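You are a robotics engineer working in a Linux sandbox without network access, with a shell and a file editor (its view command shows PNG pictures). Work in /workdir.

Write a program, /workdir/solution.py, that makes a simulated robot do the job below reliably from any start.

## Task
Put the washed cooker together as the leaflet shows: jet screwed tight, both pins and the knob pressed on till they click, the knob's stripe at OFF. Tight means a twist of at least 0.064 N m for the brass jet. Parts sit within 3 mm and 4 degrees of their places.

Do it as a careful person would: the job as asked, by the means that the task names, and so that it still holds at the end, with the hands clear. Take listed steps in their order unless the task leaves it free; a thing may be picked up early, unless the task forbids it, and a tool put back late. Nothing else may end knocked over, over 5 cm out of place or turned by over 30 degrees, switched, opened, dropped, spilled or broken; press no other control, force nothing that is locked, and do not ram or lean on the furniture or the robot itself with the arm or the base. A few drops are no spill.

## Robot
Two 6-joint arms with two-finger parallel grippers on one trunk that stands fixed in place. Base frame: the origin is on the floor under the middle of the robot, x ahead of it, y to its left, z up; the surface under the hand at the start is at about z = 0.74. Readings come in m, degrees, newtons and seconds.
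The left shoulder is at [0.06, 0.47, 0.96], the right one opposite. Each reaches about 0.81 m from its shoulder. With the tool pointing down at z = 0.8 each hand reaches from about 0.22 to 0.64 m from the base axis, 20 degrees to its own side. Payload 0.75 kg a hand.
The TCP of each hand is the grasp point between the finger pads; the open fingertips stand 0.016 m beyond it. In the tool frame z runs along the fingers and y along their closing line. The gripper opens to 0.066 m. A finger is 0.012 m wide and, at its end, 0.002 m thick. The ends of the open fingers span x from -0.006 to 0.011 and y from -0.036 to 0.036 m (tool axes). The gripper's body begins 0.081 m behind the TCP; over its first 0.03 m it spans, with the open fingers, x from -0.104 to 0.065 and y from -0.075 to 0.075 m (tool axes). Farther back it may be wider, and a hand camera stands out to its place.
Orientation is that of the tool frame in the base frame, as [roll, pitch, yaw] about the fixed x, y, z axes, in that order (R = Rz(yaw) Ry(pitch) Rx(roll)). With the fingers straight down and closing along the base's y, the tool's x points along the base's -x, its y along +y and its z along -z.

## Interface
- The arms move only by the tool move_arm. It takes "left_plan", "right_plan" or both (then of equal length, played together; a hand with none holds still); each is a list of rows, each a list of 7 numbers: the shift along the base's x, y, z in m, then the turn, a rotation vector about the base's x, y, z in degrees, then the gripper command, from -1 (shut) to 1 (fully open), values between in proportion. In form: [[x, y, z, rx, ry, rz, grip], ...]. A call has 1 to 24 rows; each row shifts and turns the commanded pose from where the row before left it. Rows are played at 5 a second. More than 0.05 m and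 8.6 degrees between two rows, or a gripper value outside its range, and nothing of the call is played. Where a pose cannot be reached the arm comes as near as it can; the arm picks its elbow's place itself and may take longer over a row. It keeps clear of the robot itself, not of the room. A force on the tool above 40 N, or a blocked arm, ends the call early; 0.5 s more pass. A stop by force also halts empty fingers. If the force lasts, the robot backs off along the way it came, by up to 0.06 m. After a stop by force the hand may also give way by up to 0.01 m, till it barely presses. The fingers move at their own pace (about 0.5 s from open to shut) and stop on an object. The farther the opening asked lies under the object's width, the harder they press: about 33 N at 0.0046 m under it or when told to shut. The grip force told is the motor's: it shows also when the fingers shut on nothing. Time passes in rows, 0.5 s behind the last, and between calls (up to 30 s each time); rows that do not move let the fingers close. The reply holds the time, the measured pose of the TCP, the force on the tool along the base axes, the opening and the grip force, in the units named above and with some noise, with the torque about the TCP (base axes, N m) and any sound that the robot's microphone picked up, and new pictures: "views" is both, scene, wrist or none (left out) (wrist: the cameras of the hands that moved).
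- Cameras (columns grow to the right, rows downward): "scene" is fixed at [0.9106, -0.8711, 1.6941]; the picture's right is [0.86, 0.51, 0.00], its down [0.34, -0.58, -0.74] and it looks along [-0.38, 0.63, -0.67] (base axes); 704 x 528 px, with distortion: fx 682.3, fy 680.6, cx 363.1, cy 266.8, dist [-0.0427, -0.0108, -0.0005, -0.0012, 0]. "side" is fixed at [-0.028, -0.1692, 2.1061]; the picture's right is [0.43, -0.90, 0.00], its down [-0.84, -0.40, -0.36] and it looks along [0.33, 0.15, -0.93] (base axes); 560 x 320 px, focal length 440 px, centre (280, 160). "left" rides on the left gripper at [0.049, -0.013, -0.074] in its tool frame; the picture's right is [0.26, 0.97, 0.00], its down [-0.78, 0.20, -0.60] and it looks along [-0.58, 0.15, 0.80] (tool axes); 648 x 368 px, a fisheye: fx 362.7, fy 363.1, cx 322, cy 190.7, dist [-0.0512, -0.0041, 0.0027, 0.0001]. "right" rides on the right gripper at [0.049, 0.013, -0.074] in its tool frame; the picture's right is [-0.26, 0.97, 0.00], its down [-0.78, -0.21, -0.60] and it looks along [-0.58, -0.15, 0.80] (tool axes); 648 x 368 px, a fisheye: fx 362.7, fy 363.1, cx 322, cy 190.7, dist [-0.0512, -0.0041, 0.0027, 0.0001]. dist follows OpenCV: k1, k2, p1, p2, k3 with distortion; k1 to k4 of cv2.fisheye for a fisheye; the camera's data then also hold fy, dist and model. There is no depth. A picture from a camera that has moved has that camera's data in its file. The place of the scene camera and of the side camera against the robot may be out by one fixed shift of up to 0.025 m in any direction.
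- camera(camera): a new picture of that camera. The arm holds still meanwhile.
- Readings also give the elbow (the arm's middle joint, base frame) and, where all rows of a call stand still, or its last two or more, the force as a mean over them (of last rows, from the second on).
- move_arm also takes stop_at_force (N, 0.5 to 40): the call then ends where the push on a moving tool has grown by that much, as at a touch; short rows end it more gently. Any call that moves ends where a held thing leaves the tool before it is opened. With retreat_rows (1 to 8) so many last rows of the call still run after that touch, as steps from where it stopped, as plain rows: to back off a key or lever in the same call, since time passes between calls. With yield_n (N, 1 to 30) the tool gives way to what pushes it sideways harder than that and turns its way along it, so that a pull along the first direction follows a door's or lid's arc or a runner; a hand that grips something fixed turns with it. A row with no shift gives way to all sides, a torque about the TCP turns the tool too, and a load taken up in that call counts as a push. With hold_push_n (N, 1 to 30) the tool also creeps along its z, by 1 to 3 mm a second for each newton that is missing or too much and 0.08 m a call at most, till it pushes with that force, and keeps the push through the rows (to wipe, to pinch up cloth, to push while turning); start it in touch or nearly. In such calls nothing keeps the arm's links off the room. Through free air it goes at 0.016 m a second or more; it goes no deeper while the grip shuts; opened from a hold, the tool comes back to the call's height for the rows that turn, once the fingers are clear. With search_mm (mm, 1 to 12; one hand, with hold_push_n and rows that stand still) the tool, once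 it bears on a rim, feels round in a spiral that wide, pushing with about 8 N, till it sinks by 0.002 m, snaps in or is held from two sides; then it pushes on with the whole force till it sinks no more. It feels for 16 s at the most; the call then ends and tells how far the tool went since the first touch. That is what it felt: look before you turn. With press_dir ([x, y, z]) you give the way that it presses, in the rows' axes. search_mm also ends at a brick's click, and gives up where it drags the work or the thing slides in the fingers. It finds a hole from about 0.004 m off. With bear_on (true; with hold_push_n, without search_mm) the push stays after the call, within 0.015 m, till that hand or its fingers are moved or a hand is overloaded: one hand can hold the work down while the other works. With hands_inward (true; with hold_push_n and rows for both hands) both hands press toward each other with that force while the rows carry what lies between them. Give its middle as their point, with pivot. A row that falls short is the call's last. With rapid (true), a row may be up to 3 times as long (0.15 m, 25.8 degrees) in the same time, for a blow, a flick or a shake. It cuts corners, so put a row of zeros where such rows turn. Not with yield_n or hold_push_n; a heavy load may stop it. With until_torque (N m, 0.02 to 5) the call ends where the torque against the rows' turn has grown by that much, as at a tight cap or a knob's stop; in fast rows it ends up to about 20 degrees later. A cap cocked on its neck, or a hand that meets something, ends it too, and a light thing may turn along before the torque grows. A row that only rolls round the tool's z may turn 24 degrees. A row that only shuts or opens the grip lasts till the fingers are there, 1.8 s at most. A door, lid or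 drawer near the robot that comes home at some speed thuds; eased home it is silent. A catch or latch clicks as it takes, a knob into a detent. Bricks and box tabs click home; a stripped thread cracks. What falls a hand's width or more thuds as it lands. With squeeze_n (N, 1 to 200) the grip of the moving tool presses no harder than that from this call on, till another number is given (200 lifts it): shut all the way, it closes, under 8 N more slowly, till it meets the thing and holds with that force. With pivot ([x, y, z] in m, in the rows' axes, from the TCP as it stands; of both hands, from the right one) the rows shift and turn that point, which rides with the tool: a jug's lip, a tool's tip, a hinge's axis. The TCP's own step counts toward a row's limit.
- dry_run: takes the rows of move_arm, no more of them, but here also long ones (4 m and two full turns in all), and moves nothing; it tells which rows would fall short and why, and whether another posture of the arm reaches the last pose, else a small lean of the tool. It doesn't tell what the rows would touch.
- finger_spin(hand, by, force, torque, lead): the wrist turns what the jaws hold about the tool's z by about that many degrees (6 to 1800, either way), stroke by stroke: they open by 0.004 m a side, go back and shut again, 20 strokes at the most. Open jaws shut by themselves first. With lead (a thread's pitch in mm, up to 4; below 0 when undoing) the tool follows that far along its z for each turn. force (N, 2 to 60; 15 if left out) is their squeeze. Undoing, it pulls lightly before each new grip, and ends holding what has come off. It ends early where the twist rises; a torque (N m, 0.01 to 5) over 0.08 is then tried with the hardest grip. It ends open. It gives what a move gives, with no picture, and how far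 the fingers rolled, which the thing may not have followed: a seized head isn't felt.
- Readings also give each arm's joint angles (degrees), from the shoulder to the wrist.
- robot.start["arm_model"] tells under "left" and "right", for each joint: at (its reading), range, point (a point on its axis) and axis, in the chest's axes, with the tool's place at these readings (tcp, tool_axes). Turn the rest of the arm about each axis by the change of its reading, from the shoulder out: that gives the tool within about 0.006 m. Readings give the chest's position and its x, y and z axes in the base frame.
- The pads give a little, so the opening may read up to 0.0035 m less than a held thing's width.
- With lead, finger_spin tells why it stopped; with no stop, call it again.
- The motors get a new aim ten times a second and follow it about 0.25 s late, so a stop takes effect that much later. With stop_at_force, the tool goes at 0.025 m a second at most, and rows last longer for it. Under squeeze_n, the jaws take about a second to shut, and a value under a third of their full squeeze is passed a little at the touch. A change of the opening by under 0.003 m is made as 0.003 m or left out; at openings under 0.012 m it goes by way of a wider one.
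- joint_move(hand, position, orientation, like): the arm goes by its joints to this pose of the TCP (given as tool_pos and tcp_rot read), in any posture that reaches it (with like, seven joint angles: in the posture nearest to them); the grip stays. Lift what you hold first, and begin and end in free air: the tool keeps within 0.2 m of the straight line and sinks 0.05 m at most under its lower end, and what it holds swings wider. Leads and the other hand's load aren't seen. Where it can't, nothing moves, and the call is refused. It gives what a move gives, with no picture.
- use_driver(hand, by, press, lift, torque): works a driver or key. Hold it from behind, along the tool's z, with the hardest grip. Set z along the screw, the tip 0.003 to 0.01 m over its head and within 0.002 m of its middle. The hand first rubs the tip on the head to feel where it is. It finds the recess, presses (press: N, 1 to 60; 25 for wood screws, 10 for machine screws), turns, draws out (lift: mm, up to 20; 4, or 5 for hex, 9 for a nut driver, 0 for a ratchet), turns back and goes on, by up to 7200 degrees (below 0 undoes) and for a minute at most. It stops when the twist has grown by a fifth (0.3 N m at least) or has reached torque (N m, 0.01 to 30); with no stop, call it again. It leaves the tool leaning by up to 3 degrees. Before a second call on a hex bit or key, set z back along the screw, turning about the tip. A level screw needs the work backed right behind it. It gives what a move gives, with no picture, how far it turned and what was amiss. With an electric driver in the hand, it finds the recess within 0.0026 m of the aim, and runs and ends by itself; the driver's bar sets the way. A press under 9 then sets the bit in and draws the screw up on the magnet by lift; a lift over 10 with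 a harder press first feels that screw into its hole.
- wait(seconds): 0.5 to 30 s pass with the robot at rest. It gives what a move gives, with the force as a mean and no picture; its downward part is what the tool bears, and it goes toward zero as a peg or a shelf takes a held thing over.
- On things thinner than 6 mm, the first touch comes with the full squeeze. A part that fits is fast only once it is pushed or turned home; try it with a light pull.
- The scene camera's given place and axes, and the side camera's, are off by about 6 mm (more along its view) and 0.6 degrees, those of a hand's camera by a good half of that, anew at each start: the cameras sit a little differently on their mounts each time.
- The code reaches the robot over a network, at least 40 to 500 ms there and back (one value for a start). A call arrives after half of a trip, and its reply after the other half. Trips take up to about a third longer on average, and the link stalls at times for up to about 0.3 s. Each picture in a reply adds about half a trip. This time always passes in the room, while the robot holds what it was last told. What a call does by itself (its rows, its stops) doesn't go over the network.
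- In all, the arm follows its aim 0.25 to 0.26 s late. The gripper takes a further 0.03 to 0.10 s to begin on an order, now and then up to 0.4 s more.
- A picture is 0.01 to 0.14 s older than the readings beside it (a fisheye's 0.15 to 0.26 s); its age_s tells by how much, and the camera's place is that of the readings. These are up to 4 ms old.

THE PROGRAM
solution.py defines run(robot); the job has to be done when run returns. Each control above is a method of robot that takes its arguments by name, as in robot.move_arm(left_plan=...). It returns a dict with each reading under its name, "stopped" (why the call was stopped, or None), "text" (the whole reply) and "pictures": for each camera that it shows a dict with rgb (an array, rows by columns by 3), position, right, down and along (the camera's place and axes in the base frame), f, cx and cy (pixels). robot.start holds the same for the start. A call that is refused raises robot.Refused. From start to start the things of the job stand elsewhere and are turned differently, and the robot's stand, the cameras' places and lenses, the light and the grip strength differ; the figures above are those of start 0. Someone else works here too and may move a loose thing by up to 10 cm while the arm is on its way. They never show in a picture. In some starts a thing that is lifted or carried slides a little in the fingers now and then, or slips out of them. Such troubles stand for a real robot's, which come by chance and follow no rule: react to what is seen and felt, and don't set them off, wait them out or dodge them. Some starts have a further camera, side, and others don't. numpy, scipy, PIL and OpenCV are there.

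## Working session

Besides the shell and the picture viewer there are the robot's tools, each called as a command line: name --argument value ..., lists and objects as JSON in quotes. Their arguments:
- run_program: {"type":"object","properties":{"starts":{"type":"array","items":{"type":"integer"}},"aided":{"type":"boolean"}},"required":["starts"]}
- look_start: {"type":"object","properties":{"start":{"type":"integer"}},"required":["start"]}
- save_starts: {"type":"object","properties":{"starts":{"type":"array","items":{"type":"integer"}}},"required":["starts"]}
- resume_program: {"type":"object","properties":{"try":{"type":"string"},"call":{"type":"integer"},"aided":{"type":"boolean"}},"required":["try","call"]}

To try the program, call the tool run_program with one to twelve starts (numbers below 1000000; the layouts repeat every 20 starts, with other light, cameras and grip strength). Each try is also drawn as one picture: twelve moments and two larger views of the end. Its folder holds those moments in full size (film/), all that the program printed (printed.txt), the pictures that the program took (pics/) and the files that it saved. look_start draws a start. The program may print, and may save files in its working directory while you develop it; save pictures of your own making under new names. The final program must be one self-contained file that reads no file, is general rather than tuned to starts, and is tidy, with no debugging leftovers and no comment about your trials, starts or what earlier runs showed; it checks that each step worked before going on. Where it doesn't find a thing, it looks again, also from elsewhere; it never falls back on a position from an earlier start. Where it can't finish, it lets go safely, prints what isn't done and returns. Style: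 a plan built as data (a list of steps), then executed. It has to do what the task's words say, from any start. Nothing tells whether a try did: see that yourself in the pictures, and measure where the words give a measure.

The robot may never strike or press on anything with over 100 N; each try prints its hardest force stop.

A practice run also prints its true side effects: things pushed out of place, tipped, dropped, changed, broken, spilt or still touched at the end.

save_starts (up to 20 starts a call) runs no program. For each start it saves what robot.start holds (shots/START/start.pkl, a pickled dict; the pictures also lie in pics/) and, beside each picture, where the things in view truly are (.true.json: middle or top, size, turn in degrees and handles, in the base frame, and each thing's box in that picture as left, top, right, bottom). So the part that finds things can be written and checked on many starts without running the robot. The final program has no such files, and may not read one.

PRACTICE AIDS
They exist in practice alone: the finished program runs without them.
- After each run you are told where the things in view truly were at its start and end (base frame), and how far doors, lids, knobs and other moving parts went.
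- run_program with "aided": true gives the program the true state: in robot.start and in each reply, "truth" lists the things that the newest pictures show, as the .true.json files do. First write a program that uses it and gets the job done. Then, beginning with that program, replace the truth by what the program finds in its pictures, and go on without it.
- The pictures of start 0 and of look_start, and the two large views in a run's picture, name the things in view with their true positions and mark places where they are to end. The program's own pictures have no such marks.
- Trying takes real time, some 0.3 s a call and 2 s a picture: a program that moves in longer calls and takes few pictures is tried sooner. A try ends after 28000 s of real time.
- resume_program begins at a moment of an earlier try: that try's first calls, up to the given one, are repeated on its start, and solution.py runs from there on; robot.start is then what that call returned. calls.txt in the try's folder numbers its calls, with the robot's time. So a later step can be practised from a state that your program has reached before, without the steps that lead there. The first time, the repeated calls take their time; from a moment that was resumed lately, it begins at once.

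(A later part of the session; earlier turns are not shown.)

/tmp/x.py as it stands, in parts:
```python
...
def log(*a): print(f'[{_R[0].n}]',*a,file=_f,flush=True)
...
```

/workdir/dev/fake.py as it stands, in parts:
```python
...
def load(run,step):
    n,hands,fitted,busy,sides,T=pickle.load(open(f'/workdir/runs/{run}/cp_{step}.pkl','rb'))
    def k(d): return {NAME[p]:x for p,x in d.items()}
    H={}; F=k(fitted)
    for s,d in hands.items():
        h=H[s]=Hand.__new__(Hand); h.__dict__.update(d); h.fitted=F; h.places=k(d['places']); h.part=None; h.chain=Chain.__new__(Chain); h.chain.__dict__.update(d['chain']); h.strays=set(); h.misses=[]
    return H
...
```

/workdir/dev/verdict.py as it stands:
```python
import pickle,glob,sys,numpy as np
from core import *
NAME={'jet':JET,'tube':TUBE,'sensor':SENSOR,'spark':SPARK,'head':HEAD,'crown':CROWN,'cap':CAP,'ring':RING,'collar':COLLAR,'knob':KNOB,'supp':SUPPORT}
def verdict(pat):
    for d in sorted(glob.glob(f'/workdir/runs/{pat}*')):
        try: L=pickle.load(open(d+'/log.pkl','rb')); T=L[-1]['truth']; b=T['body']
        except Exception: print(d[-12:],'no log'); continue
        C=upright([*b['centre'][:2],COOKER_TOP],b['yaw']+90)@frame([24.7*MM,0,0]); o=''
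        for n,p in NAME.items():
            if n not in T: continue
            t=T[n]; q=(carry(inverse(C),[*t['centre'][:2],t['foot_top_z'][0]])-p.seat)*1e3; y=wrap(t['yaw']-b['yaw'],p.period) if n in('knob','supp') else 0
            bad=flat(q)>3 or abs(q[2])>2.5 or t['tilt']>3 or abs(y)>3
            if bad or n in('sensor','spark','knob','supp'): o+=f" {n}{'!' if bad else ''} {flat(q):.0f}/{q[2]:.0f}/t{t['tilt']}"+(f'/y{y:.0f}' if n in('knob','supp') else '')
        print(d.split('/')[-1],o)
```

run_program --starts '[202,205,200,203,212,213,214,215,216,217,218,219]' --aided true

```text
start 202: the program ran to its end; ended at 1507 s after 827 calls; force stops 0; side effects: none; picture: runs/049_start202/film.png
truly, at the start (base frame, m): spare cooker body middle [0.41, -0.058, 0.785], turned -90.0 degrees; mixing tube middle [0.52, -0.479, 0.761], turned -89.0 degrees; burner head middle [0.299, -0.293, 0.755], turned -89.0 degrees; brass burner crown middle [0.301, -0.395, 0.754], turned -89.0 degrees; burner cap middle [0.355, -0.479, 0.751], turned -89.0 degrees; drip ring middle [0.47, -0.34, 0.753], turned -89.0 degrees; spare pan support middle [0.446, 0.259, 0.774], turned 165.0 degrees; knob collar middle [0.283, 0.327, 0.748], turned -89.0 degrees; brass jet middle [0.44, -0.48, 0.754], turned 91.0 degrees; spare cooker knob middle [0.284, 0.253, 0.756], turned -89.0 degrees; spark pin middle [0.285, 0.144, 0.765], turned 91.0 degrees; flame sensor middle [0.285, 0.184, 0.765], turned 91.0 degrees; pin block middle [0.285, 0.164, 0.75], turned -89.0 degrees; pan support tray middle [0.402, 0.24, 0.747], turned -89.0 degrees; burner tray middle [0.408, -0.378, 0.747], turned -89.0 degrees; cooker leaflet middle [0.704, -0.139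, 0.873], turned -85.0 degrees
truly, at the end (base frame, m): spare cooker body middle [0.411, -0.058, 0.785], turned -90.0 degrees; mixing tube middle [0.436, -0.058, 0.809], turned -40.0 degrees; burner head middle [0.435, -0.059, 0.818], turned -77.0 degrees; brass burner crown middle [0.435, -0.059, 0.828], turned -65.0 degrees; burner cap middle [0.435, -0.058, 0.84], turned 20.0 degrees; drip ring middle [0.435, -0.058, 0.819], turned -88.0 degrees; spare pan support middle [0.437, -0.059, 0.84], turned 179.0 degrees; knob collar middle [0.305, -0.146, 0.815], turned -55.0 degrees; spare cooker knob middle [0.306, -0.146, 0.832], turned -90.0 degrees; spark pin middle [0.399, -0.021, 0.831], turned 91.0 degrees; flame sensor middle [0.399, -0.095, 0.831], turned 45.0 degrees; burner tray middle [0.408, -0.378, 0.747], turned -89.0 degrees; pan support tray middle [0.402, 0.24, 0.747], turned -89.0 degrees; pin block middle [0.287, 0.163, 0.75], turned -89.0 degrees; blue t-shirt middle [0.463, 0.7, 0.772], its own corners (two of the hem, then the upper outer ends) [[0.384, 0.695, 0.741], [0.456, 0.704, 0.741], [0.512, 0.601, 0.741], [0.408, 0.776, 0.741]], the middle of its top edge [0.547, 0.677, 0.745], 20% lying open
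The cooker is put together.

start 205: the program ran to its end; ended at 1809 s after 927 calls; force stops 0; side effects: none; picture: runs/049_start205/film.png
truly, at the start (base frame, m): spare cooker body middle [0.51, -0.02, 0.785], turned -90.0 degrees; mixing tube middle [0.752, -0.431, 0.757], turned 168.0 degrees; burner head middle [0.422, -0.223, 0.755], turned -102.0 degrees; brass burner crown middle [0.401, -0.323, 0.754], turned -102.0 degrees; burner cap middle [0.435, -0.417, 0.751], turned -102.0 degrees; drip ring middle [0.578, -0.308, 0.753], turned -102.0 degrees; spare pan support middle [0.546, 0.314, 0.774], turned 102.0 degrees; knob collar middle [0.384, 0.38, 0.748], turned -90.0 degrees; brass jet middle [0.518, -0.437, 0.754], turned 78.0 degrees; spare cooker knob middle [0.383, 0.306, 0.756], turned -90.0 degrees; spark pin middle [0.383, 0.197, 0.765], turned 90.0 degrees; flame sensor middle [0.383, 0.237, 0.765], turned 90.0 degrees; pin block middle [0.383, 0.217, 0.75], turned -90.0 degrees; pan support tray middle [0.501, 0.291, 0.747], turned -90.0 degrees; burner tray middle [0.51, -0.33, 0.747], turned -102.0 degrees
truly, at the end (base frame, m): spare cooker body middle [0.509, -0.02, 0.785], turned -90.0 degrees; mixing tube middle [0.534, -0.021, 0.809], turned -145.0 degrees; burner head middle [0.535, -0.02, 0.818], turned -126.0 degrees; brass burner crown middle [0.535, -0.02, 0.828], turned -18.0 degrees; burner cap middle [0.535, -0.02, 0.84], turned -103.0 degrees; drip ring middle [0.534, -0.02, 0.819], turned -16.0 degrees; spare pan support middle [0.535, -0.021, 0.84], turned -2.0 degrees; knob collar middle [0.404, -0.109, 0.815], turned -90.0 degrees; brass jet middle [0.534, -0.02, 0.81], turned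 85.0 degrees; spare cooker knob middle [0.404, -0.108, 0.832], turned -90.0 degrees; spark pin middle [0.497, 0.017, 0.832], turned 88.0 degrees; flame sensor middle [0.498, -0.057, 0.831], turned 55.0 degrees; pin block middle [0.383, 0.219, 0.75], turned -91.0 degrees; burner tray middle [0.51, -0.33, 0.747], turned -102.0 degrees; pan support tray middle [0.501, 0.291, 0.747], turned -90.0 degrees
The cooker is put together.

start 200: the program ran to its end; ended at 1963 s after 912 calls; force stops 0; side effects: none; picture: runs/049_start200/film.png
truly, at the start (base frame, m): spare cooker body middle [0.495, 0.034, 0.785], turned -93.0 degrees; mixing tube middle [0.63, -0.381, 0.761], turned -91.0 degrees; burner head middle [0.415, -0.189, 0.755], turned -91.0 degrees; brass burner crown middle [0.414, -0.291, 0.754], turned -91.0 degrees; burner cap middle [0.466, -0.377, 0.751], turned -91.0 degrees; drip ring middle [0.584, -0.241, 0.753], turned -91.0 degrees; spare pan support middle [0.573, 0.329, 0.774], turned -89.0 degrees; knob collar middle [0.4, 0.415, 0.748], turned -89.0 degrees; brass jet middle [0.551, -0.38, 0.754], turned 89.0 degrees; spare cooker knob middle [0.378, 0.347, 0.756], turned -121.0 degrees; spark pin middle [0.402, 0.232, 0.765], turned 91.0 degrees; flame sensor middle [0.401, 0.272, 0.765], turned 91.0 degrees; burner tray middle [0.522, -0.277, 0.747], turned -91.0 degrees; pin block middle [0.402, 0.252, 0.75], turned -89.0 degrees
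truly, at the end (base frame, m): spare cooker body middle [0.495, 0.034, 0.785], turned -93.0 degrees; mixing tube middle [0.52, 0.033, 0.809], turned -32.0 degrees; burner head middle [0.52, 0.033, 0.818], turned -118.0 degrees; brass burner crown middle [0.519, 0.033, 0.828], turned -128.0 degrees; burner cap middle [0.52, 0.034, 0.84], turned -104.0 degrees; drip ring middle [0.519, 0.034, 0.819], turned -90.0 degrees; spare pan support middle [0.519, 0.032, 0.84], turned -93.0 degrees; knob collar middle [0.385, -0.048, 0.815], turned -94.0 degrees; brass jet middle [0.52, 0.033, 0.81], turned 111.0 degrees; spare cooker knob middle [0.385, -0.048, 0.832], turned -92.0 degrees; spark pin middle [0.485, 0.072, 0.831], turned 90.0 degrees; flame sensor middle [0.481, -0.002, 0.831], turned 92.0 degrees; pin block middle [0.402, 0.253, 0.75], turned -90.0 degrees; pan support tray middle [0.519, 0.329, 0.747], turned -89.0 degrees; burner tray middle [0.522, -0.277, 0.747], turned -91.0 degrees
The cooker is put together.

start 203: the program ran to its end; ended at 2066 s after 1060 calls; force stops 0; side effects: none; picture: runs/049_start203/film.png
truly, at the start (base frame, m): spare cooker body middle [0.45, -0.029, 0.785], turned -88.0 degrees; mixing tube middle [0.574, -0.439, 0.761], turned -129.0 degrees; burner head middle [0.337, -0.257, 0.755], turned -88.0 degrees; brass burner crown middle [0.34, -0.359, 0.754], turned -88.0 degrees; burner cap middle [0.396, -0.442, 0.751], turned -88.0 degrees; drip ring middle [0.508, -0.301, 0.753], turned -88.0 degrees; spare pan support middle [0.498, 0.29, 0.774], turned 12.0 degrees; knob collar middle [0.325, 0.351, 0.748], turned -20.0 degrees; brass jet middle [0.481, -0.441, 0.754], turned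 92.0 degrees; spare cooker knob middle [0.337, 0.287, 0.756], turned -88.0 degrees; spark pin middle [0.341, 0.178, 0.765], turned 92.0 degrees; flame sensor middle [0.339, 0.218, 0.765], turned 92.0 degrees; burner tray middle [0.448, -0.339, 0.747], turned -88.0 degrees; pin block middle [0.34, 0.198, 0.75], turned -88.0 degrees; pan support tray middle [0.456, 0.277, 0.747], turned -88.0 degrees
truly, at the end (base frame, m): spare cooker body middle [0.45, -0.029, 0.785], turned -88.0 degrees; mixing tube middle [0.475, -0.029, 0.809], turned -81.0 degrees; burner head middle [0.474, -0.029, 0.818], turned -74.0 degrees; brass burner crown middle [0.474, -0.029, 0.828], turned -111.0 degrees; burner cap middle [0.474, -0.028, 0.84], turned 22.0 degrees; drip ring middle [0.474, -0.028, 0.819], turned -98.0 degrees; spare pan support middle [0.473, -0.027, 0.84], turned -89.0 degrees; knob collar middle [0.347, -0.121, 0.815], turned -126.0 degrees; spare cooker knob middle [0.348, -0.121, 0.832], turned -88.0 degrees; spark pin middle [0.437, 0.007, 0.831], turned 93.0 degrees; flame sensor middle [0.439, -0.067, 0.83], turned 115.0 degrees; burner tray middle [0.448, -0.339, 0.747], turned -88.0 degrees; pan support tray middle [0.455, 0.277, 0.747], turned -88.0 degrees; pin block middle [0.339, 0.2, 0.75], turned -88.0 degrees; blue t-shirt middle [0.513, 0.749, 0.772], its own corners (two of the hem, then the upper outer ends) [[0.434, 0.745, 0.741], [0.506, 0.753, 0.741], [0.562, 0.651, 0.741], [0.458, 0.826, 0.741]], the middle of its top edge [0.597, 0.727, 0.745], 20% lying open
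flame sensor: the flame sensor sits askew
flame sensor: the flame sensor sits askew
flame sensor: the flame sensor sits askew
flame sensor: the flame sensor sits askew
flame sensor: the flame sensor sits askew
flame sensor: the flame sensor sits askew
Not done: flame sensor (straighten), spark pin (straighten).

start 212: the program ran to its end; ended at 1596 s after 885 calls; force stops 0; side effects: none; picture: runs/049_start212/film.png
truly, at the start (base frame, m): spare cooker body middle [0.465, 0.07, 0.785], turned -89.0 degrees; mixing tube middle [0.558, -0.338, 0.761], turned 4.0 degrees; burner head middle [0.344, -0.16, 0.755], turned -87.0 degrees; brass burner crown middle [0.349, -0.262, 0.754], turned -87.0 degrees; burner cap middle [0.406, -0.344, 0.751], turned -87.0 degrees; drip ring middle [0.516, -0.201, 0.753], turned -87.0 degrees; spare pan support middle [0.512, 0.341, 0.774], turned -170.0 degrees; knob collar middle [0.336, 0.464, 0.748], turned 33.0 degrees; brass jet middle [0.491, -0.342, 0.754], turned 93.0 degrees; spare cooker knob middle [0.345, 0.389, 0.756], turned -93.0 degrees; spark pin middle [0.339, 0.28, 0.765], turned 87.0 degrees; flame sensor middle [0.341, 0.32, 0.765], turned 87.0 degrees; pin block middle [0.34, 0.3, 0.75], turned -93.0 degrees; pan support tray middle [0.462, 0.368, 0.747], turned -93.0 degrees; burner tray middle [0.456, -0.24, 0.747], turned -87.0 degrees
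truly, at the end (base frame, m): spare cooker body middle [0.465, 0.071, 0.785], turned -89.0 degrees; mixing tube middle [0.49, 0.071, 0.809], turned 65.0 degrees; burner head middle [0.489, 0.07, 0.818], turned -122.0 degrees; brass burner crown middle [0.489, 0.07, 0.828], turned -47.0 degrees; burner cap middle [0.489, 0.07, 0.84], turned -98.0 degrees; drip ring middle [0.488, 0.071, 0.819], turned -22.0 degrees; spare pan support middle [0.488, 0.072, 0.84], turned -180.0 degrees; knob collar middle [0.361, -0.018, 0.815], turned -15.0 degrees; spare cooker knob middle [0.361, -0.019, 0.832], turned -89.0 degrees; spark pin middle [0.452, 0.108, 0.831], turned 72.0 degrees; flame sensor middle [0.453, 0.034, 0.831], turned 62.0 degrees; pin block middle [0.339, 0.299, 0.75], turned -95.0 degrees; pan support tray middle [0.462, 0.368, 0.747], turned -93.0 degrees; burner tray middle [0.456, -0.24, 0.747], turned -87.0 degrees
burner crown: the burner crown has been moved
The cooker is put together.

start 213: the program ran to its end; ended at 1562 s after 864 calls; force stops 0; side effects: none; picture: runs/049_start213/film.png
truly, at the start (base frame, m): spare cooker body middle [0.491, -0.07, 0.785], turned -90.0 degrees; mixing tube middle [0.617, -0.486, 0.761], turned -88.0 degrees; burner head middle [0.392, -0.306, 0.755], turned -88.0 degrees; brass burner crown middle [0.396, -0.408, 0.754], turned -88.0 degrees; burner cap middle [0.452, -0.491, 0.751], turned -88.0 degrees; drip ring middle [0.564, -0.349, 0.753], turned -88.0 degrees; spare pan support middle [0.537, 0.25, 0.774], turned 86.0 degrees; knob collar middle [0.385, 0.322, 0.748], turned -94.0 degrees; brass jet middle [0.537, -0.489, 0.754], turned 92.0 degrees; spare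 cooker knob middle [0.38, 0.248, 0.756], turned -94.0 degrees; spark pin middle [0.372, 0.139, 0.765], turned 86.0 degrees; flame sensor middle [0.375, 0.179, 0.765], turned 86.0 degrees; pin block middle [0.374, 0.159, 0.75], turned -94.0 degrees; pan support tray middle [0.497, 0.226, 0.747], turned -94.0 degrees; burner tray middle [0.503, -0.388, 0.747], turned -88.0 degrees
truly, at the end (base frame, m): spare cooker body middle [0.491, -0.07, 0.785], turned -90.0 degrees; mixing tube middle [0.516, -0.07, 0.809], turned -50.0 degrees; burner head middle [0.517, -0.071, 0.818], turned -62.0 degrees; brass burner crown middle [0.517, -0.07, 0.828], turned -13.0 degrees; burner cap middle [0.517, -0.07, 0.84], turned 10.0 degrees; drip ring middle [0.515, -0.07, 0.819], turned -80.0 degrees; spare pan support middle [0.516, -0.07, 0.84], turned -1.0 degrees; knob collar middle [0.386, -0.158, 0.815], turned -80.0 degrees; spare cooker knob middle [0.386, -0.158, 0.832], turned -91.0 degrees; spark pin middle [0.479, -0.033, 0.831], turned 62.0 degrees; flame sensor middle [0.479, -0.107, 0.832], turned 46.0 degrees; burner tray middle [0.503, -0.388, 0.747], turned -88.0 degrees; pin block middle [0.373, 0.161, 0.75], turned -94.0 degrees; pan support tray middle [0.497, 0.226, 0.747], turned -94.0 degrees; blue t-shirt middle [0.563, 0.699, 0.772], its own corners (two of the hem, then the upper outer ends) [[0.484, 0.695, 0.741], [0.556, 0.703, 0.741], [0.612, 0.601, 0.741], [0.508, 0.776, 0.741]], the middle of its top edge [0.647, 0.677, 0.745], 20% lying open
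The cooker is put together.

start 214: the program ran to its end; ended at 1490 s after 826 calls; force stops 0; side effects: none; picture: runs/049_start214/film.png
truly, at the start (base frame, m): spare cooker body middle [0.472, -0.022, 0.785], turned -89.0 degrees; mixing tube middle [0.55, -0.439, 0.761], turned -89.0 degrees; burner head middle [0.329, -0.254, 0.755], turned -89.0 degrees; brass burner crown middle [0.331, -0.356, 0.754], turned -89.0 degrees; burner cap middle [0.385, -0.44, 0.751], turned -89.0 degrees; drip ring middle [0.5, -0.301, 0.753], turned -89.0 degrees; spare pan support middle [0.503, 0.286, 0.774], turned -91.0 degrees; knob collar middle [0.332, 0.378, 0.748], turned -91.0 degrees; brass jet middle [0.47, -0.441, 0.754], turned 91.0 degrees; spare cooker knob middle [0.331, 0.304, 0.756], turned -91.0 degrees; spark pin middle [0.329, 0.195, 0.765], turned 89.0 degrees; flame sensor middle [0.33, 0.235, 0.765], turned 89.0 degrees; pin block middle [0.329, 0.215, 0.75], turned -91.0 degrees; pan support tray middle [0.449, 0.287, 0.747], turned -91.0 degrees; burner tray middle [0.439, -0.338, 0.747], turned -89.0 degrees; cooker leaflet middle [0.756, 0.044, 0.873], turned -94.0 degrees
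truly, at the end (base frame, m): spare cooker body middle [0.472, -0.022, 0.785], turned -89.0 degrees; mixing tube middle [0.497, -0.022, 0.809], turned -42.0 degrees; burner head middle [0.496, -0.022, 0.818], turned -124.0 degrees; brass burner crown middle [0.496, -0.022, 0.828], turned -5.0 degrees; burner cap middle [0.497, -0.022, 0.84], turned -102.0 degrees; drip ring middle [0.496, -0.021, 0.819], turned -56.0 degrees; spare pan support middle [0.497, -0.022, 0.84], turned -90.0 degrees; knob collar middle [0.368, -0.111, 0.815], turned -77.0 degrees; spare cooker knob middle [0.368, -0.111, 0.832], turned -89.0 degrees; spark pin middle [0.459, 0.015, 0.831], turned 90.0 degrees; flame sensor middle [0.46, -0.059, 0.83], turned 45.0 degrees; burner tray middle [0.439, -0.338, 0.747], turned -89.0 degrees; pan support tray middle [0.452, 0.287, 0.747], turned -92.0 degrees; pin block middle [0.333, 0.216, 0.75], turned -92.0 degrees; blue t-shirt middle [0.513, 0.75, 0.772], its own corners (two of the hem, then the upper outer ends) [[0.434, 0.745, 0.741], [0.506, 0.754, 0.741], [0.562, 0.651, 0.741], [0.458, 0.826, 0.741]], the middle of its top edge [0.597, 0.727, 0.745], 20% lying open
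The cooker is put together.

start 215: the program ran to its end; ended at 1693 s after 832 calls; force stops 0; side effects: none; picture: runs/049_start215/film.png
truly, at the start (base frame, m): spare cooker body middle [0.442, 0.034, 0.785], turned -88.0 degrees; mixing tube middle [0.568, -0.379, 0.761], turned -86.0 degrees; burner head middle [0.336, -0.208, 0.755], turned -86.0 degrees; brass burner crown middle [0.344, -0.31, 0.754], turned -86.0 degrees; burner cap middle [0.403, -0.39, 0.751], turned -86.0 degrees; drip ring middle [0.509, -0.245, 0.753], turned -86.0 degrees; spare pan support middle [0.504, 0.334, 0.774], turned -88.0 degrees; knob collar middle [0.358, 0.429, 0.748], turned -76.0 degrees; brass jet middle [0.488, -0.386, 0.754], turned 94.0 degrees; spare cooker knob middle [0.331, 0.343, 0.756], turned -88.0 degrees; spark pin middle [0.334, 0.234, 0.765], turned 92.0 degrees; flame sensor middle [0.333, 0.274, 0.765], turned 92.0 degrees; pin block middle [0.334, 0.254, 0.75], turned -88.0 degrees; burner tray middle [0.45, -0.285, 0.747], turned -86.0 degrees; pan support tray middle [0.45, 0.332, 0.747], turned -88.0 degrees
truly, at the end (base frame, m): spare cooker body middle [0.441, 0.034, 0.785], turned -88.0 degrees; mixing tube middle [0.466, 0.035, 0.809], turned -49.0 degrees; burner head middle [0.466, 0.035, 0.818], turned -37.0 degrees; brass burner crown middle [0.466, 0.035, 0.828], turned -26.0 degrees; burner cap middle [0.467, 0.036, 0.84], turned -96.0 degrees; drip ring middle [0.466, 0.036, 0.819], turned -60.0 degrees; spare pan support middle [0.465, 0.036, 0.84], turned -178.0 degrees; knob collar middle [0.34, -0.057, 0.815], turned -60.0 degrees; spare cooker knob middle [0.34, -0.058, 0.832], turned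 -87.0 degrees; spark pin middle [0.428, 0.071, 0.831], turned 85.0 degrees; flame sensor middle [0.431, -0.003, 0.83], turned 87.0 degrees; pin block middle [0.331, 0.257, 0.75], turned -88.0 degrees; pan support tray middle [0.45, 0.332, 0.747], turned -88.0 degrees; burner tray middle [0.45, -0.285, 0.747], turned -86.0 degrees
burner crown: the burner crown has been moved
The cooker is put together.

start 216: the program ran to its end; ended at 1832 s after 907 calls; force stops 0; side effects: none; picture: runs/049_start216/film.png
truly, at the start (base frame, m): spare cooker body middle [0.442, 0.025, 0.785], turned -91.0 degrees; mixing tube middle [0.577, -0.388, 0.761], turned -90.0 degrees; burner head middle [0.359, -0.199, 0.755], turned -90.0 degrees; brass burner crown middle [0.359, -0.301, 0.754], turned -90.0 degrees; burner cap middle [0.412, -0.386, 0.751], turned -90.0 degrees; drip ring middle [0.529, -0.249, 0.753], turned -90.0 degrees; spare pan support middle [0.492, 0.337, 0.774], turned -90.0 degrees; knob collar middle [0.32, 0.424, 0.748], turned -90.0 degrees; brass jet middle [0.497, -0.388, 0.754], turned 90.0 degrees; spare cooker knob middle [0.299, 0.345, 0.756], turned 87.0 degrees; spark pin middle [0.321, 0.241, 0.765], turned 90.0 degrees; flame sensor middle [0.321, 0.281, 0.765], turned 90.0 degrees; pin block middle [0.321, 0.261, 0.75], turned -90.0 degrees; pan support tray middle [0.438, 0.337, 0.747], turned -90.0 degrees; burner tray middle [0.467, -0.285, 0.747], turned -90.0 degrees
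truly, at the end (base frame, m): spare cooker body middle [0.382, 0.041, 0.785], turned -93.0 degrees; mixing tube middle [0.407, 0.039, 0.809], turned -47.0 degrees; burner head middle [0.406, 0.039, 0.818], turned -81.0 degrees; brass burner crown middle [0.406, 0.039, 0.828], turned -129.0 degrees; burner cap middle [0.406, 0.039, 0.84], turned -94.0 degrees; drip ring middle [0.406, 0.04, 0.819], turned -43.0 degrees; spare pan support middle [0.405, 0.039, 0.84], turned 177.0 degrees; knob collar middle [0.272, -0.042, 0.815], turned -92.0 degrees; spare cooker knob middle [0.272, -0.041, 0.832], turned -93.0 degrees; spark pin middle [0.372, 0.079, 0.831], turned 76.0 degrees; flame sensor middle [0.368, 0.005, 0.83], turned 86.0 degrees; pin block middle [0.322, 0.263, 0.75], turned -91.0 degrees; pan support tray middle [0.438, 0.337, 0.747], turned -90.0 degrees; burner tray middle [0.467, -0.285, 0.747], turned -90.0 degrees
pan support: the pan support sits askew
The cooker is put together.

start 217: the program ran to its end; ended at 1641 s after 924 calls; force stops 0; side effects: none; picture: runs/049_start217/film.png
truly, at the start (base frame, m): spare cooker body middle [0.471, -0.024, 0.785], turned -86.0 degrees; mixing tube middle [0.66, -0.437, 0.752], turned 84.0 degrees; burner head middle [0.352, -0.244, 0.755], turned -90.0 degrees; brass burner crown middle [0.352, -0.346, 0.754], turned -90.0 degrees; burner cap middle [0.405, -0.431, 0.751], turned -90.0 degrees; drip ring middle [0.522, -0.294, 0.753], turned -90.0 degrees; spare pan support middle [0.508, 0.302, 0.774], turned -83.0 degrees; knob collar middle [0.338, 0.366, 0.748], turned -38.0 degrees; brass jet middle [0.49, -0.433, 0.754], turned 90.0 degrees; spare cooker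 knob middle [0.317, 0.296, 0.756], turned -173.0 degrees; spark pin middle [0.349, 0.187, 0.765], turned 97.0 degrees; flame sensor middle [0.344, 0.227, 0.765], turned 97.0 degrees; pin block middle [0.346, 0.207, 0.75], turned -83.0 degrees; pan support tray middle [0.454, 0.296, 0.747], turned -83.0 degrees; burner tray middle [0.46, -0.33, 0.747], turned -90.0 degrees
truly, at the end (base frame, m): spare cooker body middle [0.471, -0.024, 0.785], turned -86.0 degrees; mixing tube middle [0.496, -0.022, 0.809], turned 103.0 degrees; burner head middle [0.495, -0.023, 0.818], turned -121.0 degrees; brass burner crown middle [0.495, -0.023, 0.828], turned -13.0 degrees; burner cap middle [0.495, -0.023, 0.84], turned 11.0 degrees; drip ring middle [0.495, -0.023, 0.819], turned -66.0 degrees; spare pan support middle [0.494, -0.024, 0.84], turned -177.0 degrees; knob collar middle [0.372, -0.119, 0.815], turned -34.0 degrees; spare cooker knob middle [0.373, -0.12, 0.832], turned -86.0 degrees; spark pin middle [0.456, 0.012, 0.831], turned 94.0 degrees; flame sensor middle [0.462, -0.062, 0.831], turned 45.0 degrees; burner tray middle [0.46, -0.33, 0.747], turned -90.0 degrees; pan support tray middle [0.454, 0.296, 0.747], turned -83.0 degrees; pin block middle [0.347, 0.205, 0.75], turned -84.0 degrees; blue t-shirt middle [0.513, 0.749, 0.772], its own corners (two of the hem, then the upper outer ends) [[0.434, 0.745, 0.741], [0.506, 0.753, 0.741], [0.562, 0.651, 0.741], [0.458, 0.826, 0.741]], the middle of its top edge [0.597, 0.727, 0.745], 20% lying open
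The cooker is put together.

start 218: the program ran to its end; ended at 1709 s after 877 calls; force stops 0; side effects: none; picture: runs/049_start218/film.png
truly, at the start (base frame, m): spare cooker body middle [0.477, 0.028, 0.785], turned -3.0 degrees; mixing tube middle [0.57, -0.383, 0.761], turned -90.0 degrees; burner head middle [0.352, -0.194, 0.755], turned -90.0 degrees; brass burner crown middle [0.352, -0.296, 0.754], turned -90.0 degrees; burner cap middle [0.405, -0.381, 0.751], turned -90.0 degrees; drip ring middle [0.522, -0.244, 0.753], turned -90.0 degrees; spare pan support middle [0.5, 0.356, 0.774], turned -85.0 degrees; knob collar middle [0.327, 0.435, 0.748], turned -68.0 degrees; brass jet middle [0.49, -0.383, 0.754], turned 90.0 degrees; spare cooker knob middle [0.359, 0.338, 0.756], turned -4.0 degrees; spark pin middle [0.337, 0.246, 0.765], turned 95.0 degrees; flame sensor middle [0.334, 0.285, 0.765], turned 95.0 degrees; burner tray middle [0.46, -0.28, 0.747], turned -90.0 degrees; pin block middle [0.336, 0.266, 0.75], turned -85.0 degrees; cooker leaflet middle [0.751, -0.025, 0.873], turned -94.0 degrees; pan support tray middle [0.446, 0.351, 0.747], turned -85.0 degrees
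truly, at the end (base frame, m): spare cooker body middle [0.477, 0.028, 0.785], turned -3.0 degrees; mixing tube middle [0.478, 0.053, 0.809], turned -26.0 degrees; burner head middle [0.478, 0.053, 0.818], turned -121.0 degrees; brass burner crown middle [0.479, 0.053, 0.828], turned -38.0 degrees; burner cap middle [0.478, 0.053, 0.84], turned -100.0 degrees; drip ring middle [0.478, 0.054, 0.819], turned -66.0 degrees; spare pan support middle [0.476, 0.054, 0.84], turned -93.0 degrees; knob collar middle [0.559, -0.081, 0.815], turned -53.0 degrees; brass jet middle [0.478, 0.053, 0.81], turned 86.0 degrees; spare cooker knob middle [0.56, -0.081, 0.832], turned -2.0 degrees; spark pin middle [0.439, 0.018, 0.831], turned 87.0 degrees; flame sensor middle [0.513, 0.014, 0.831], turned 31.0 degrees; pin block middle [0.334, 0.269, 0.75], turned -85.0 degrees; pan support tray middle [0.446, 0.351, 0.747], turned -85.0 degrees; burner tray middle [0.46, -0.28, 0.747], turned -90.0 degrees
The cooker is put together.

start 219: the program ran to its end; ended at 1642 s after 895 calls; force stops 0; side effects: none; picture: runs/049_start219/film.png
truly, at the start (base frame, m): spare cooker body middle [0.477, 0.038, 0.785], turned -92.0 degrees; mixing tube middle [0.62, -0.383, 0.761], turned -90.0 degrees; burner head middle [0.402, -0.194, 0.755], turned -90.0 degrees; brass burner crown middle [0.402, -0.296, 0.754], turned -90.0 degrees; burner cap middle [0.455, -0.381, 0.751], turned -90.0 degrees; drip ring middle [0.572, -0.244, 0.753], turned -90.0 degrees; spare pan support middle [0.57, 0.338, 0.774], turned -91.0 degrees; knob collar middle [0.4, 0.43, 0.748], turned -91.0 degrees; brass jet middle [0.54, -0.383, 0.754], turned 90.0 degrees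; spare cooker knob middle [0.398, 0.356, 0.756], turned -91.0 degrees; spark pin middle [0.396, 0.247, 0.765], turned 89.0 degrees; flame sensor middle [0.397, 0.287, 0.765], turned 89.0 degrees; pin block middle [0.396, 0.267, 0.75], turned -91.0 degrees; pan support tray middle [0.516, 0.339, 0.747], turned -91.0 degrees; burner tray middle [0.51, -0.28, 0.747], turned -90.0 degrees
truly, at the end (base frame, m): spare cooker body middle [0.478, 0.038, 0.785], turned -92.0 degrees; mixing tube middle [0.503, 0.037, 0.809], turned -68.0 degrees; burner head middle [0.504, 0.038, 0.818], turned -120.0 degrees; brass burner crown middle [0.504, 0.038, 0.828], turned -114.0 degrees; burner cap middle [0.505, 0.039, 0.84], turned -125.0 degrees; drip ring middle [0.502, 0.038, 0.819], turned -76.0 degrees; spare pan support middle [0.502, 0.038, 0.84], turned -91.0 degrees; knob collar middle [0.37, -0.047, 0.815], turned -107.0 degrees; spare cooker knob middle [0.371, -0.046, 0.832], turned -91.0 degrees; spark pin middle [0.468, 0.075, 0.831], turned 80.0 degrees; flame sensor middle [0.465, 0.002, 0.831], turned 51.0 degrees; pin block middle [0.394, 0.268, 0.75], turned -92.0 degrees; pan support tray middle [0.516, 0.339, 0.747], turned -91.0 degrees; burner tray middle [0.51, -0.28, 0.747], turned -90.0 degrees
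burner cap: stopped in row 6 (right hand): the held thing left the tool; the commanded pose is now the measured one
The cooker is put together.
```

```bash
cd /workdir; cd dev; cat ../src/*.py > core.py; python3 -c "
from verdict import *
verdict('049')"; cd ..; awk '/STEP sensor /{p=1} /STEP head/{p=0} /STEP ring/{p=1} /STEP collar/{p=0} /STEP supp/{p=1} p' runs/049_start203/log.txt | grep -v "settle\|see_cooker\|examine\|held\|leg\|found\|push " | cut -c1-170
```

```text
049_start200  sensor 0/0/t1 spark 1/0/t1 knob 1/0/t0/y1 supp 1/1/t0/y0
049_start202  sensor 0/0/t1 spark 0/0/t1 knob 0/0/t0/y0 supp 2/1/t0/y-1
049_start203  sensor 1/-1/t1 spark 1/0/t0 knob 0/0/t0/y0 supp 2/1/t0/y-1
049_start205  sensor 1/0/t1 spark 0/1/t0 knob 0/0/t0/y0 supp 2/1/t0/y-2
049_start212  sensor 0/0/t1 spark 0/0/t1 knob 0/0/t0/y0 supp 2/1/t0/y-1
049_start213  sensor 0/1/t1 spark 0/0/t0 knob 0/0/t0/y-1 supp 0/1/t0/y-1
049_start214  sensor 0/-1/t0 spark 0/0/t1 knob 1/0/t0/y0 supp 1/1/t0/y-1
049_start215  sensor 1/-1/t0 spark 1/0/t1 knob 1/0/t0/y1 supp 1/1/t0/y0
049_start216  sensor 0/-1/t0 spark 1/0/t1 knob 1/0/t0/y0 supp 2/1/t0/y0
049_start217  sensor 1/0/t2 spark 0/0/t0 knob 1/0/t0/y0 supp 2/1/t0/y-1
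049_start218  sensor 0/0/t0 spark 1/0/t0 knob 1/0/t0/y1 supp 3/1/t0/y0
049_start219  sensor 1/0/t1 spark 1/0/t1 knob 1/0/t0/y1 supp 1/1/t0/y1
[269] STEP sensor 636s
[273]   find_cooker left [-0.7 -0.4  0.   0.   0.  -0. ]
[276]   pick lean 24 skew 0 azimuth -84 radial -42 facing -58 radial -55
[288]   sink [ 0.4 -0.3 -0.  -0.2 -0.2  0.2] F [1.2, -0.4, 2.6] 63/0.74 104/0.75
[304]   dab at [-0.2  0.   7. ] -> [-0.2  0.5 -2.2] T-seat [-1.   0.4  4.5] yaw -158 Ttilt 4
[308]    HEARD snap
[312]   left T-seat [-1.   0.4 -0.5] yaw -161 Ttilt 6 -> T-seat [-1.   0.4 -0.5] yaw -161 Ttilt 6
[321]   inspect [ 0.2 -0.5  0.4] [-5.4 -2.6  0. ] 125/0.73 cooker 311/0.70 318/0. | T-seat [-1.   0.4 -0.5] yaw -161 Ttilt 6
[321] STEP spark 713s
[324]   pick lean 6 skew 0 azimuth -48 radial -47 facing -46 radial -51
[335]   sink [-0.3  0.1  0.  -0.  -0.3 -0.5] F [1.5, -1.1, 2.8] 55/0.71 101/0.76
[350]   dab at [-0.3 -0.   7. ] -> [ 0.2 -0.1 -2. ] T-seat [-0.4  0.5  5.5] yaw -179 Ttilt 3
[353]    HEARD snap
[357]   left T-seat [-0.4  0.5  0.5] yaw -179 Ttilt 3 -> T-seat [-0.4  0.5  0.5] yaw -179 Ttilt 3
[366]   inspect [ 0.5 -0.4  0.4] [-2.8 -2.  -0. ] 124/0.68 cooker 334/0.66 325/0. | T-seat [-0.4  0.5  0.5] yaw -179 Ttilt 3
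[366] STEP sensorS 781s
[370]   find_cooker right [ 0.4  0.1  0.   0.   0.  -0. ]
[370]   grip right 0 azimuth 38 radial 47 toward 118
[380]   sink [-0.2  0.1 -0.4  0.4 -0.1  0.3] F [-0.3, -0.6, 2.7] 271/0.70
[387]   left T-seat [-0.  -0.6  0.5] yaw -161 Ttilt 0 -> T-seat [-0.  -0.6  0.5] yaw -161 Ttilt 0
[396]   inspect [-0.   0.   0.6] [-0.7  0.7  0. ] 122/0.73 cooker 326/0.67 366/0. | T-seat [-0.  -0.6  0.5] yaw -161 Ttilt 0
[396] STEP sparkS 815s
[396]   grip right 9 azimuth 50 radial 52 toward 127
[406]   sink [-0.4  0.   1.1 -0.  -0.1  0.2] F [-1.2, -0.5, 1.9] 295/0.61
[413]   left T-seat [ 0.6 -0.6  0.5] yaw -179 Ttilt 1 -> T-seat [ 0.6 -0.6  0.5] yaw -179 Ttilt 1
[422]   inspect [ 0.2 -0.3  0.2] [-1.1  0.3  0. ] 115/0.62 cooker 346/0.69 285/0. | T-seat [ 0.6 -0.6  0.5] yaw -179 Ttilt 1
[563] STEP ring 1075s
[566]   pick lean 0 skew 0 azimuth 84 radial 21 facing 74 radial 47
[576]   sink [-0.6 -0.1  0.1  0.3 -0.1 -0.6] F [-1.5, -1.1, 4.7] 61/0.58 209/0.62
[599]   sink [ 1.2  1.   0.9  0.2 -0.1 -0. ] F [-0.7, -0.5, 4.2] T-seat [ 0.3  0.1 -0.5] yaw -10 Ttilt 1
[603]   left T-seat [ 0.3  0.1 -0.5] yaw -10 Ttilt 1 -> T-seat [0.3 0.1 0.5] yaw -10 Ttilt 0
[609]   inspect [ 0.9  1.4 -0.2] [-0.5 -0.1 -0. ] 255/0.58 cooker 440/0.67 474/0. | T-seat [0.3 0.1 0.5] yaw -10 Ttilt 0
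[609] STEP sensorR 1156s
[618]   inspect [ 0.2 -0.1 -0.1] [ 0.4  0.5 -0. ] 110/0.68 cooker 398/0.58 511/0. | T-seat [-0.  -0.6  0.5] yaw -161 Ttilt 0
[618] STEP sparkR 1168s
[622]   find_cooker left [-0.4 -0.2  0.   0.   0.  -0. ]
[631]   inspect [0.4 0.  0.1] [-0.2 -0.  -0. ] 125/0.69 cooker 500/0.65 427/0. | T-seat [ 0.6 -0.6  0.5] yaw -179 Ttilt 0
[760] STEP supp 1386s
[764]   find_cooker left [-0.7  0.3  0.   0.   0.   0.2]
[767]   pick lean 21 skew 0 azimuth 12 radial -23 facing -88 radial -51
[777]   sink [-1.1  0.3 -1.5  0.1  0.3 -0.6] F [-2.8, 2.1, 1.8] 350/0.70 727/0.68
[794]   sink [-0.6 -1.1  2.5 -0.1 -0.  -0.3] F [1.1, -1.4, 1.7] T-seat [-0.7  0.2  0.5] yaw -1 Ttilt 0
[798]   left T-seat [-0.7  0.2  0.5] yaw -1 Ttilt 0 -> T-seat [-1.6  1.2  0.5] yaw -1 Ttilt 0
[804]   inspect [-1.3  1.1 -0.2] [-0.1  0.2 -0.6] 664/0.72 cooker 565/0.67 548/0. | T-seat [-1.6  1.2  0.5] yaw -1 Ttilt 0
[804] STEP sensorR 1468s
[808]   find_cooker right [-0.3  1.1  0.   0.   0.  -0.7]
[817]   inspect [-0.5  0.8  0.2] [5.2 5.4 0. ] 85/0.54 cooker 591/0.56 625/0. | T-seat [-0.  -0.6  0.5] yaw -161 Ttilt 0
[826]   inspect [-0.8  0.6 -0. ] [ 4.5  6.1 -0. ] 90/0.59 cooker 683/0.54 609/0. | T-seat [-0.  -0.6  0.5] yaw -161 Ttilt 0
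[826]   grip right 18 azimuth 49 radial 47 toward -35
[837]   sink [-0.1 -0.  -0.1  0.2  0.  -0. ] F [0.5, 1.6, 2.8] 447/0.54
[844]   left T-seat [-0.  -0.6  0.5] yaw -159 Ttilt 1 -> T-seat [-0.  -0.6  0.5] yaw -159 Ttilt 1
[853]   inspect [-0.7  0.9  0.1] [5.9 5.6 0. ] 95/0.61 cooker 600/0.56 631/0. | T-seat [-0.  -0.6  0.5] yaw -159 Ttilt 1
[862]   inspect [-0.7  0.8  0. ] [5.3 6.6 0. ] 90/0.58 cooker 686/0.55 607/0. | T-seat [-0.  -0.6  0.5] yaw -159 Ttilt 1
[862]   RECOVER  the flame sensor sits askew 
[865]   again sensorR 1
[865]   grip right 18 azimuth 49 radial 47 toward -38
[875]   sink [-0.1 -0.   0.4  0.2 -0.   0.1] F [1.0, 1.3, 2.2] 430/0.52
[882]   left T-seat [-0.  -0.6 -0.5] yaw -159 Ttilt 1 -> T-seat [-0.  -0.6 -0.5] yaw -159 Ttilt 1
[891]   inspect [-0.6  0.4  0.1] [4.3 5.1 0. ] 84/0.53 cooker 598/0.56 632/0. | T-seat [-0.  -0.6 -0.5] yaw -159 Ttilt 1
[900]   inspect [-0.4  0.6  0.2] [4.5 5.  0. ] 83/0.55 cooker 690/0.55 614/0. | T-seat [-0.  -0.6 -0.5] yaw -159 Ttilt 1
[900]   RECOVER  the flame sensor sits askew 
[903]   again sensorR 2
[903]   grip right 18 azimuth 49 radial 47 toward -41
[913]   sink [ 0.2  0.3  0.2  0.2 -0.1  0.4] F [0.4, 1.2, 3.2] 437/0.53
[920]   left T-seat [-0.  -0.6 -0.5] yaw -158 Ttilt 1 -> T-seat [-0.  -0.6 -0.5] yaw -158 Ttilt 1
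[929]   inspect [-0.5  0.4  0.2] [4.1 5.3 0. ] 93/0.59 cooker 598/0.56 629/0. | T-seat [-0.  -0.6 -0.5] yaw -158 Ttilt 1
[938]   inspect [-0.8  0.5 -0.1] [4.5 6.2 0. ] 72/0.47 cooker 683/0.54 616/0. | T-seat [-0.  -0.6 -0.5] yaw -158 Ttilt 1
[941]   find_cooker right [ 0.6 -0.2  0.   0.   0.   0.1]
[941]   RECOVER  the flame sensor sits askew 
[944]   again sensorR 3
[944]   grip right 18 azimuth 49 radial 47 toward -35
[954]   sink [ 0.4 -0.3  0.5  0.1 -0.1  0.3] F [1.1, 1.7, 2.4] 438/0.53
[961]   left T-seat [-0.  -0.6 -0.5] yaw -157 Ttilt 1 -> T-seat [-0.  -0.6 -0.5] yaw -157 Ttilt 1
[970]   inspect [-0.5  0.5  0.2] [ 4.4  4.6 -0. ] 92/0.59 cooker 594/0.55 627/0. | T-seat [-0.  -0.6 -0.5] yaw -157 Ttilt 1
[979]   inspect [-0.5  0.5 -0. ] [4.4 4.9 0. ] 82/0.54 cooker 689/0.55 616/0. | T-seat [-0.  -0.6 -0.5] yaw -157 Ttilt 1
[979]   RECOVER  the flame sensor sits askew 
[982]   again sensorR 4
[982]   grip right 18 azimuth 49 radial 47 toward -41
[992]   sink [ 0.2  0.2 -0.3  0.2 -0.  -0. ] F [0.9, 0.9, 2.6] 426/0.52
[999]   left T-seat [-0.  -0.6 -0.5] yaw -157 Ttilt 1 -> T-seat [-0.  -0.6 -0.5] yaw -157 Ttilt 1
[1008]   inspect [-0.8  0.4  0.1] [ 3.2  7.  -0. ] 86/0.54 cooker 607/0.57 634/0. | T-seat [-0.  -0.6 -0.5] yaw -157 Ttilt 1
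[1017]   inspect [-0.2  0.6 -0.1] [ 4.2  5.  -0. ] 84/0.55 cooker 679/0.54 611/0. | T-seat [-0.  -0.6 -0.5] yaw -157 Ttilt 1
[1017]   RECOVER  the flame sensor sits askew 
[1020]   again sensorR 5
[1020]   grip right 18 azimuth 49 radial 47 toward -39
[1030]   sink [-0.1  0.1 -0.8  0.2  0.1  0.1] F [0.9, 1.6, 2.1] 444/0.53
[1037]   left T-seat [-0.  -0.6 -0.5] yaw -157 Ttilt 1 -> T-seat [-0.  -0.6 -0.5] yaw -157 Ttilt 1
[1046]   inspect [-0.5  0.8  0.1] [ 4.8  4.9 -0. ] 88/0.56 cooker 592/0.55 627/0. | T-seat [-0.  -0.6 -0.5] yaw -157 Ttilt 1
[1055]   inspect [0.2 0.3 0.2] [4.4 4.  0. ] 88/0.57 cooker 680/0.54 614/0. | T-seat [-0.  -0.6 -0.5] yaw -157 Ttilt 1
[1055]   RECOVER  the flame sensor sits askew 
[1060] END 1829s
```

```bash
cd /workdir/dev; python3 - <<'EOF'
import pickle,numpy as np
L=pickle.load(open('/workdir/runs/049_start216/log.pkl','rb'))
last=None
for e in L:
    c=np.round(e['truth']['body']['centre'][:2],3).tolist()
    if last is None or np.hypot(*np.subtract(c,last[0]))>0.002: print(last and last[1:],'->',e['n'],e['step'],e['tag'],e['side'],c,np.round(e['tool'][:3,3],3))
    last=(c,e['n'],e['step'],e['tag'],np.round(e['tool'][:3,3],3))
EOF
grep -n "find_cooker\|RECOVER\|STEP" ../runs/049_start216/log.txt | cut -c1-120 | head -50
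```

```text
None -> 6  calibrate left [0.442, 0.025] [0.403 0.049 0.991]
(17, '', 'calibrate', array([0.427, 0.069, 0.942])) -> 20  calibrate left [0.381, 0.041] [0.435 0.136 0.887]
14:[110] STEP jet 329s
30:[151] STEP jetT 429s
65:[258] STEP tube 636s
80:[306] STEP sensor 700s
81:[310]   find_cooker left [ 0.5  0.   0.   0.   0.  -0.3]
100:[357] STEP spark 780s
119:[402] STEP sensorS 844s
120:[406]   find_cooker right [ 0.3 -0.1  0.   0.   0.   0.1]
127:[433] STEP sparkS 878s
134:[459] STEP head 907s
149:[505] STEP crown 990s
164:[547] STEP cap 1054s
179:[590] STEP ring 1139s
194:[640] STEP sensorR 1229s
196:[649] STEP sparkR 1241s
197:[653]   find_cooker left [0.9 0.  0.  0.  0.  0.1]
199:[662] STEP collar 1261s
214:[703] STEP knob 1329s
234:[748] STEP knobR 1402s
235:[752]   find_cooker right [-0.3  0.1  0.   0.   0.   0.3]
237:[758] STEP supp 1416s
238:[762]   find_cooker left [0.  2.1 0.  0.  0.  0.2]
254:[809]   RECOVER  the pan support sits askew 
258:[824] STEP sensorR 1510s
259:[828]   find_cooker right [-1.5  1.4  0.   0.   0.  -0.5]
262:[846] STEP sparkR 1544s
263:[850]   find_cooker left [0.1 1.2 0.  0.  0.  0.5]
```

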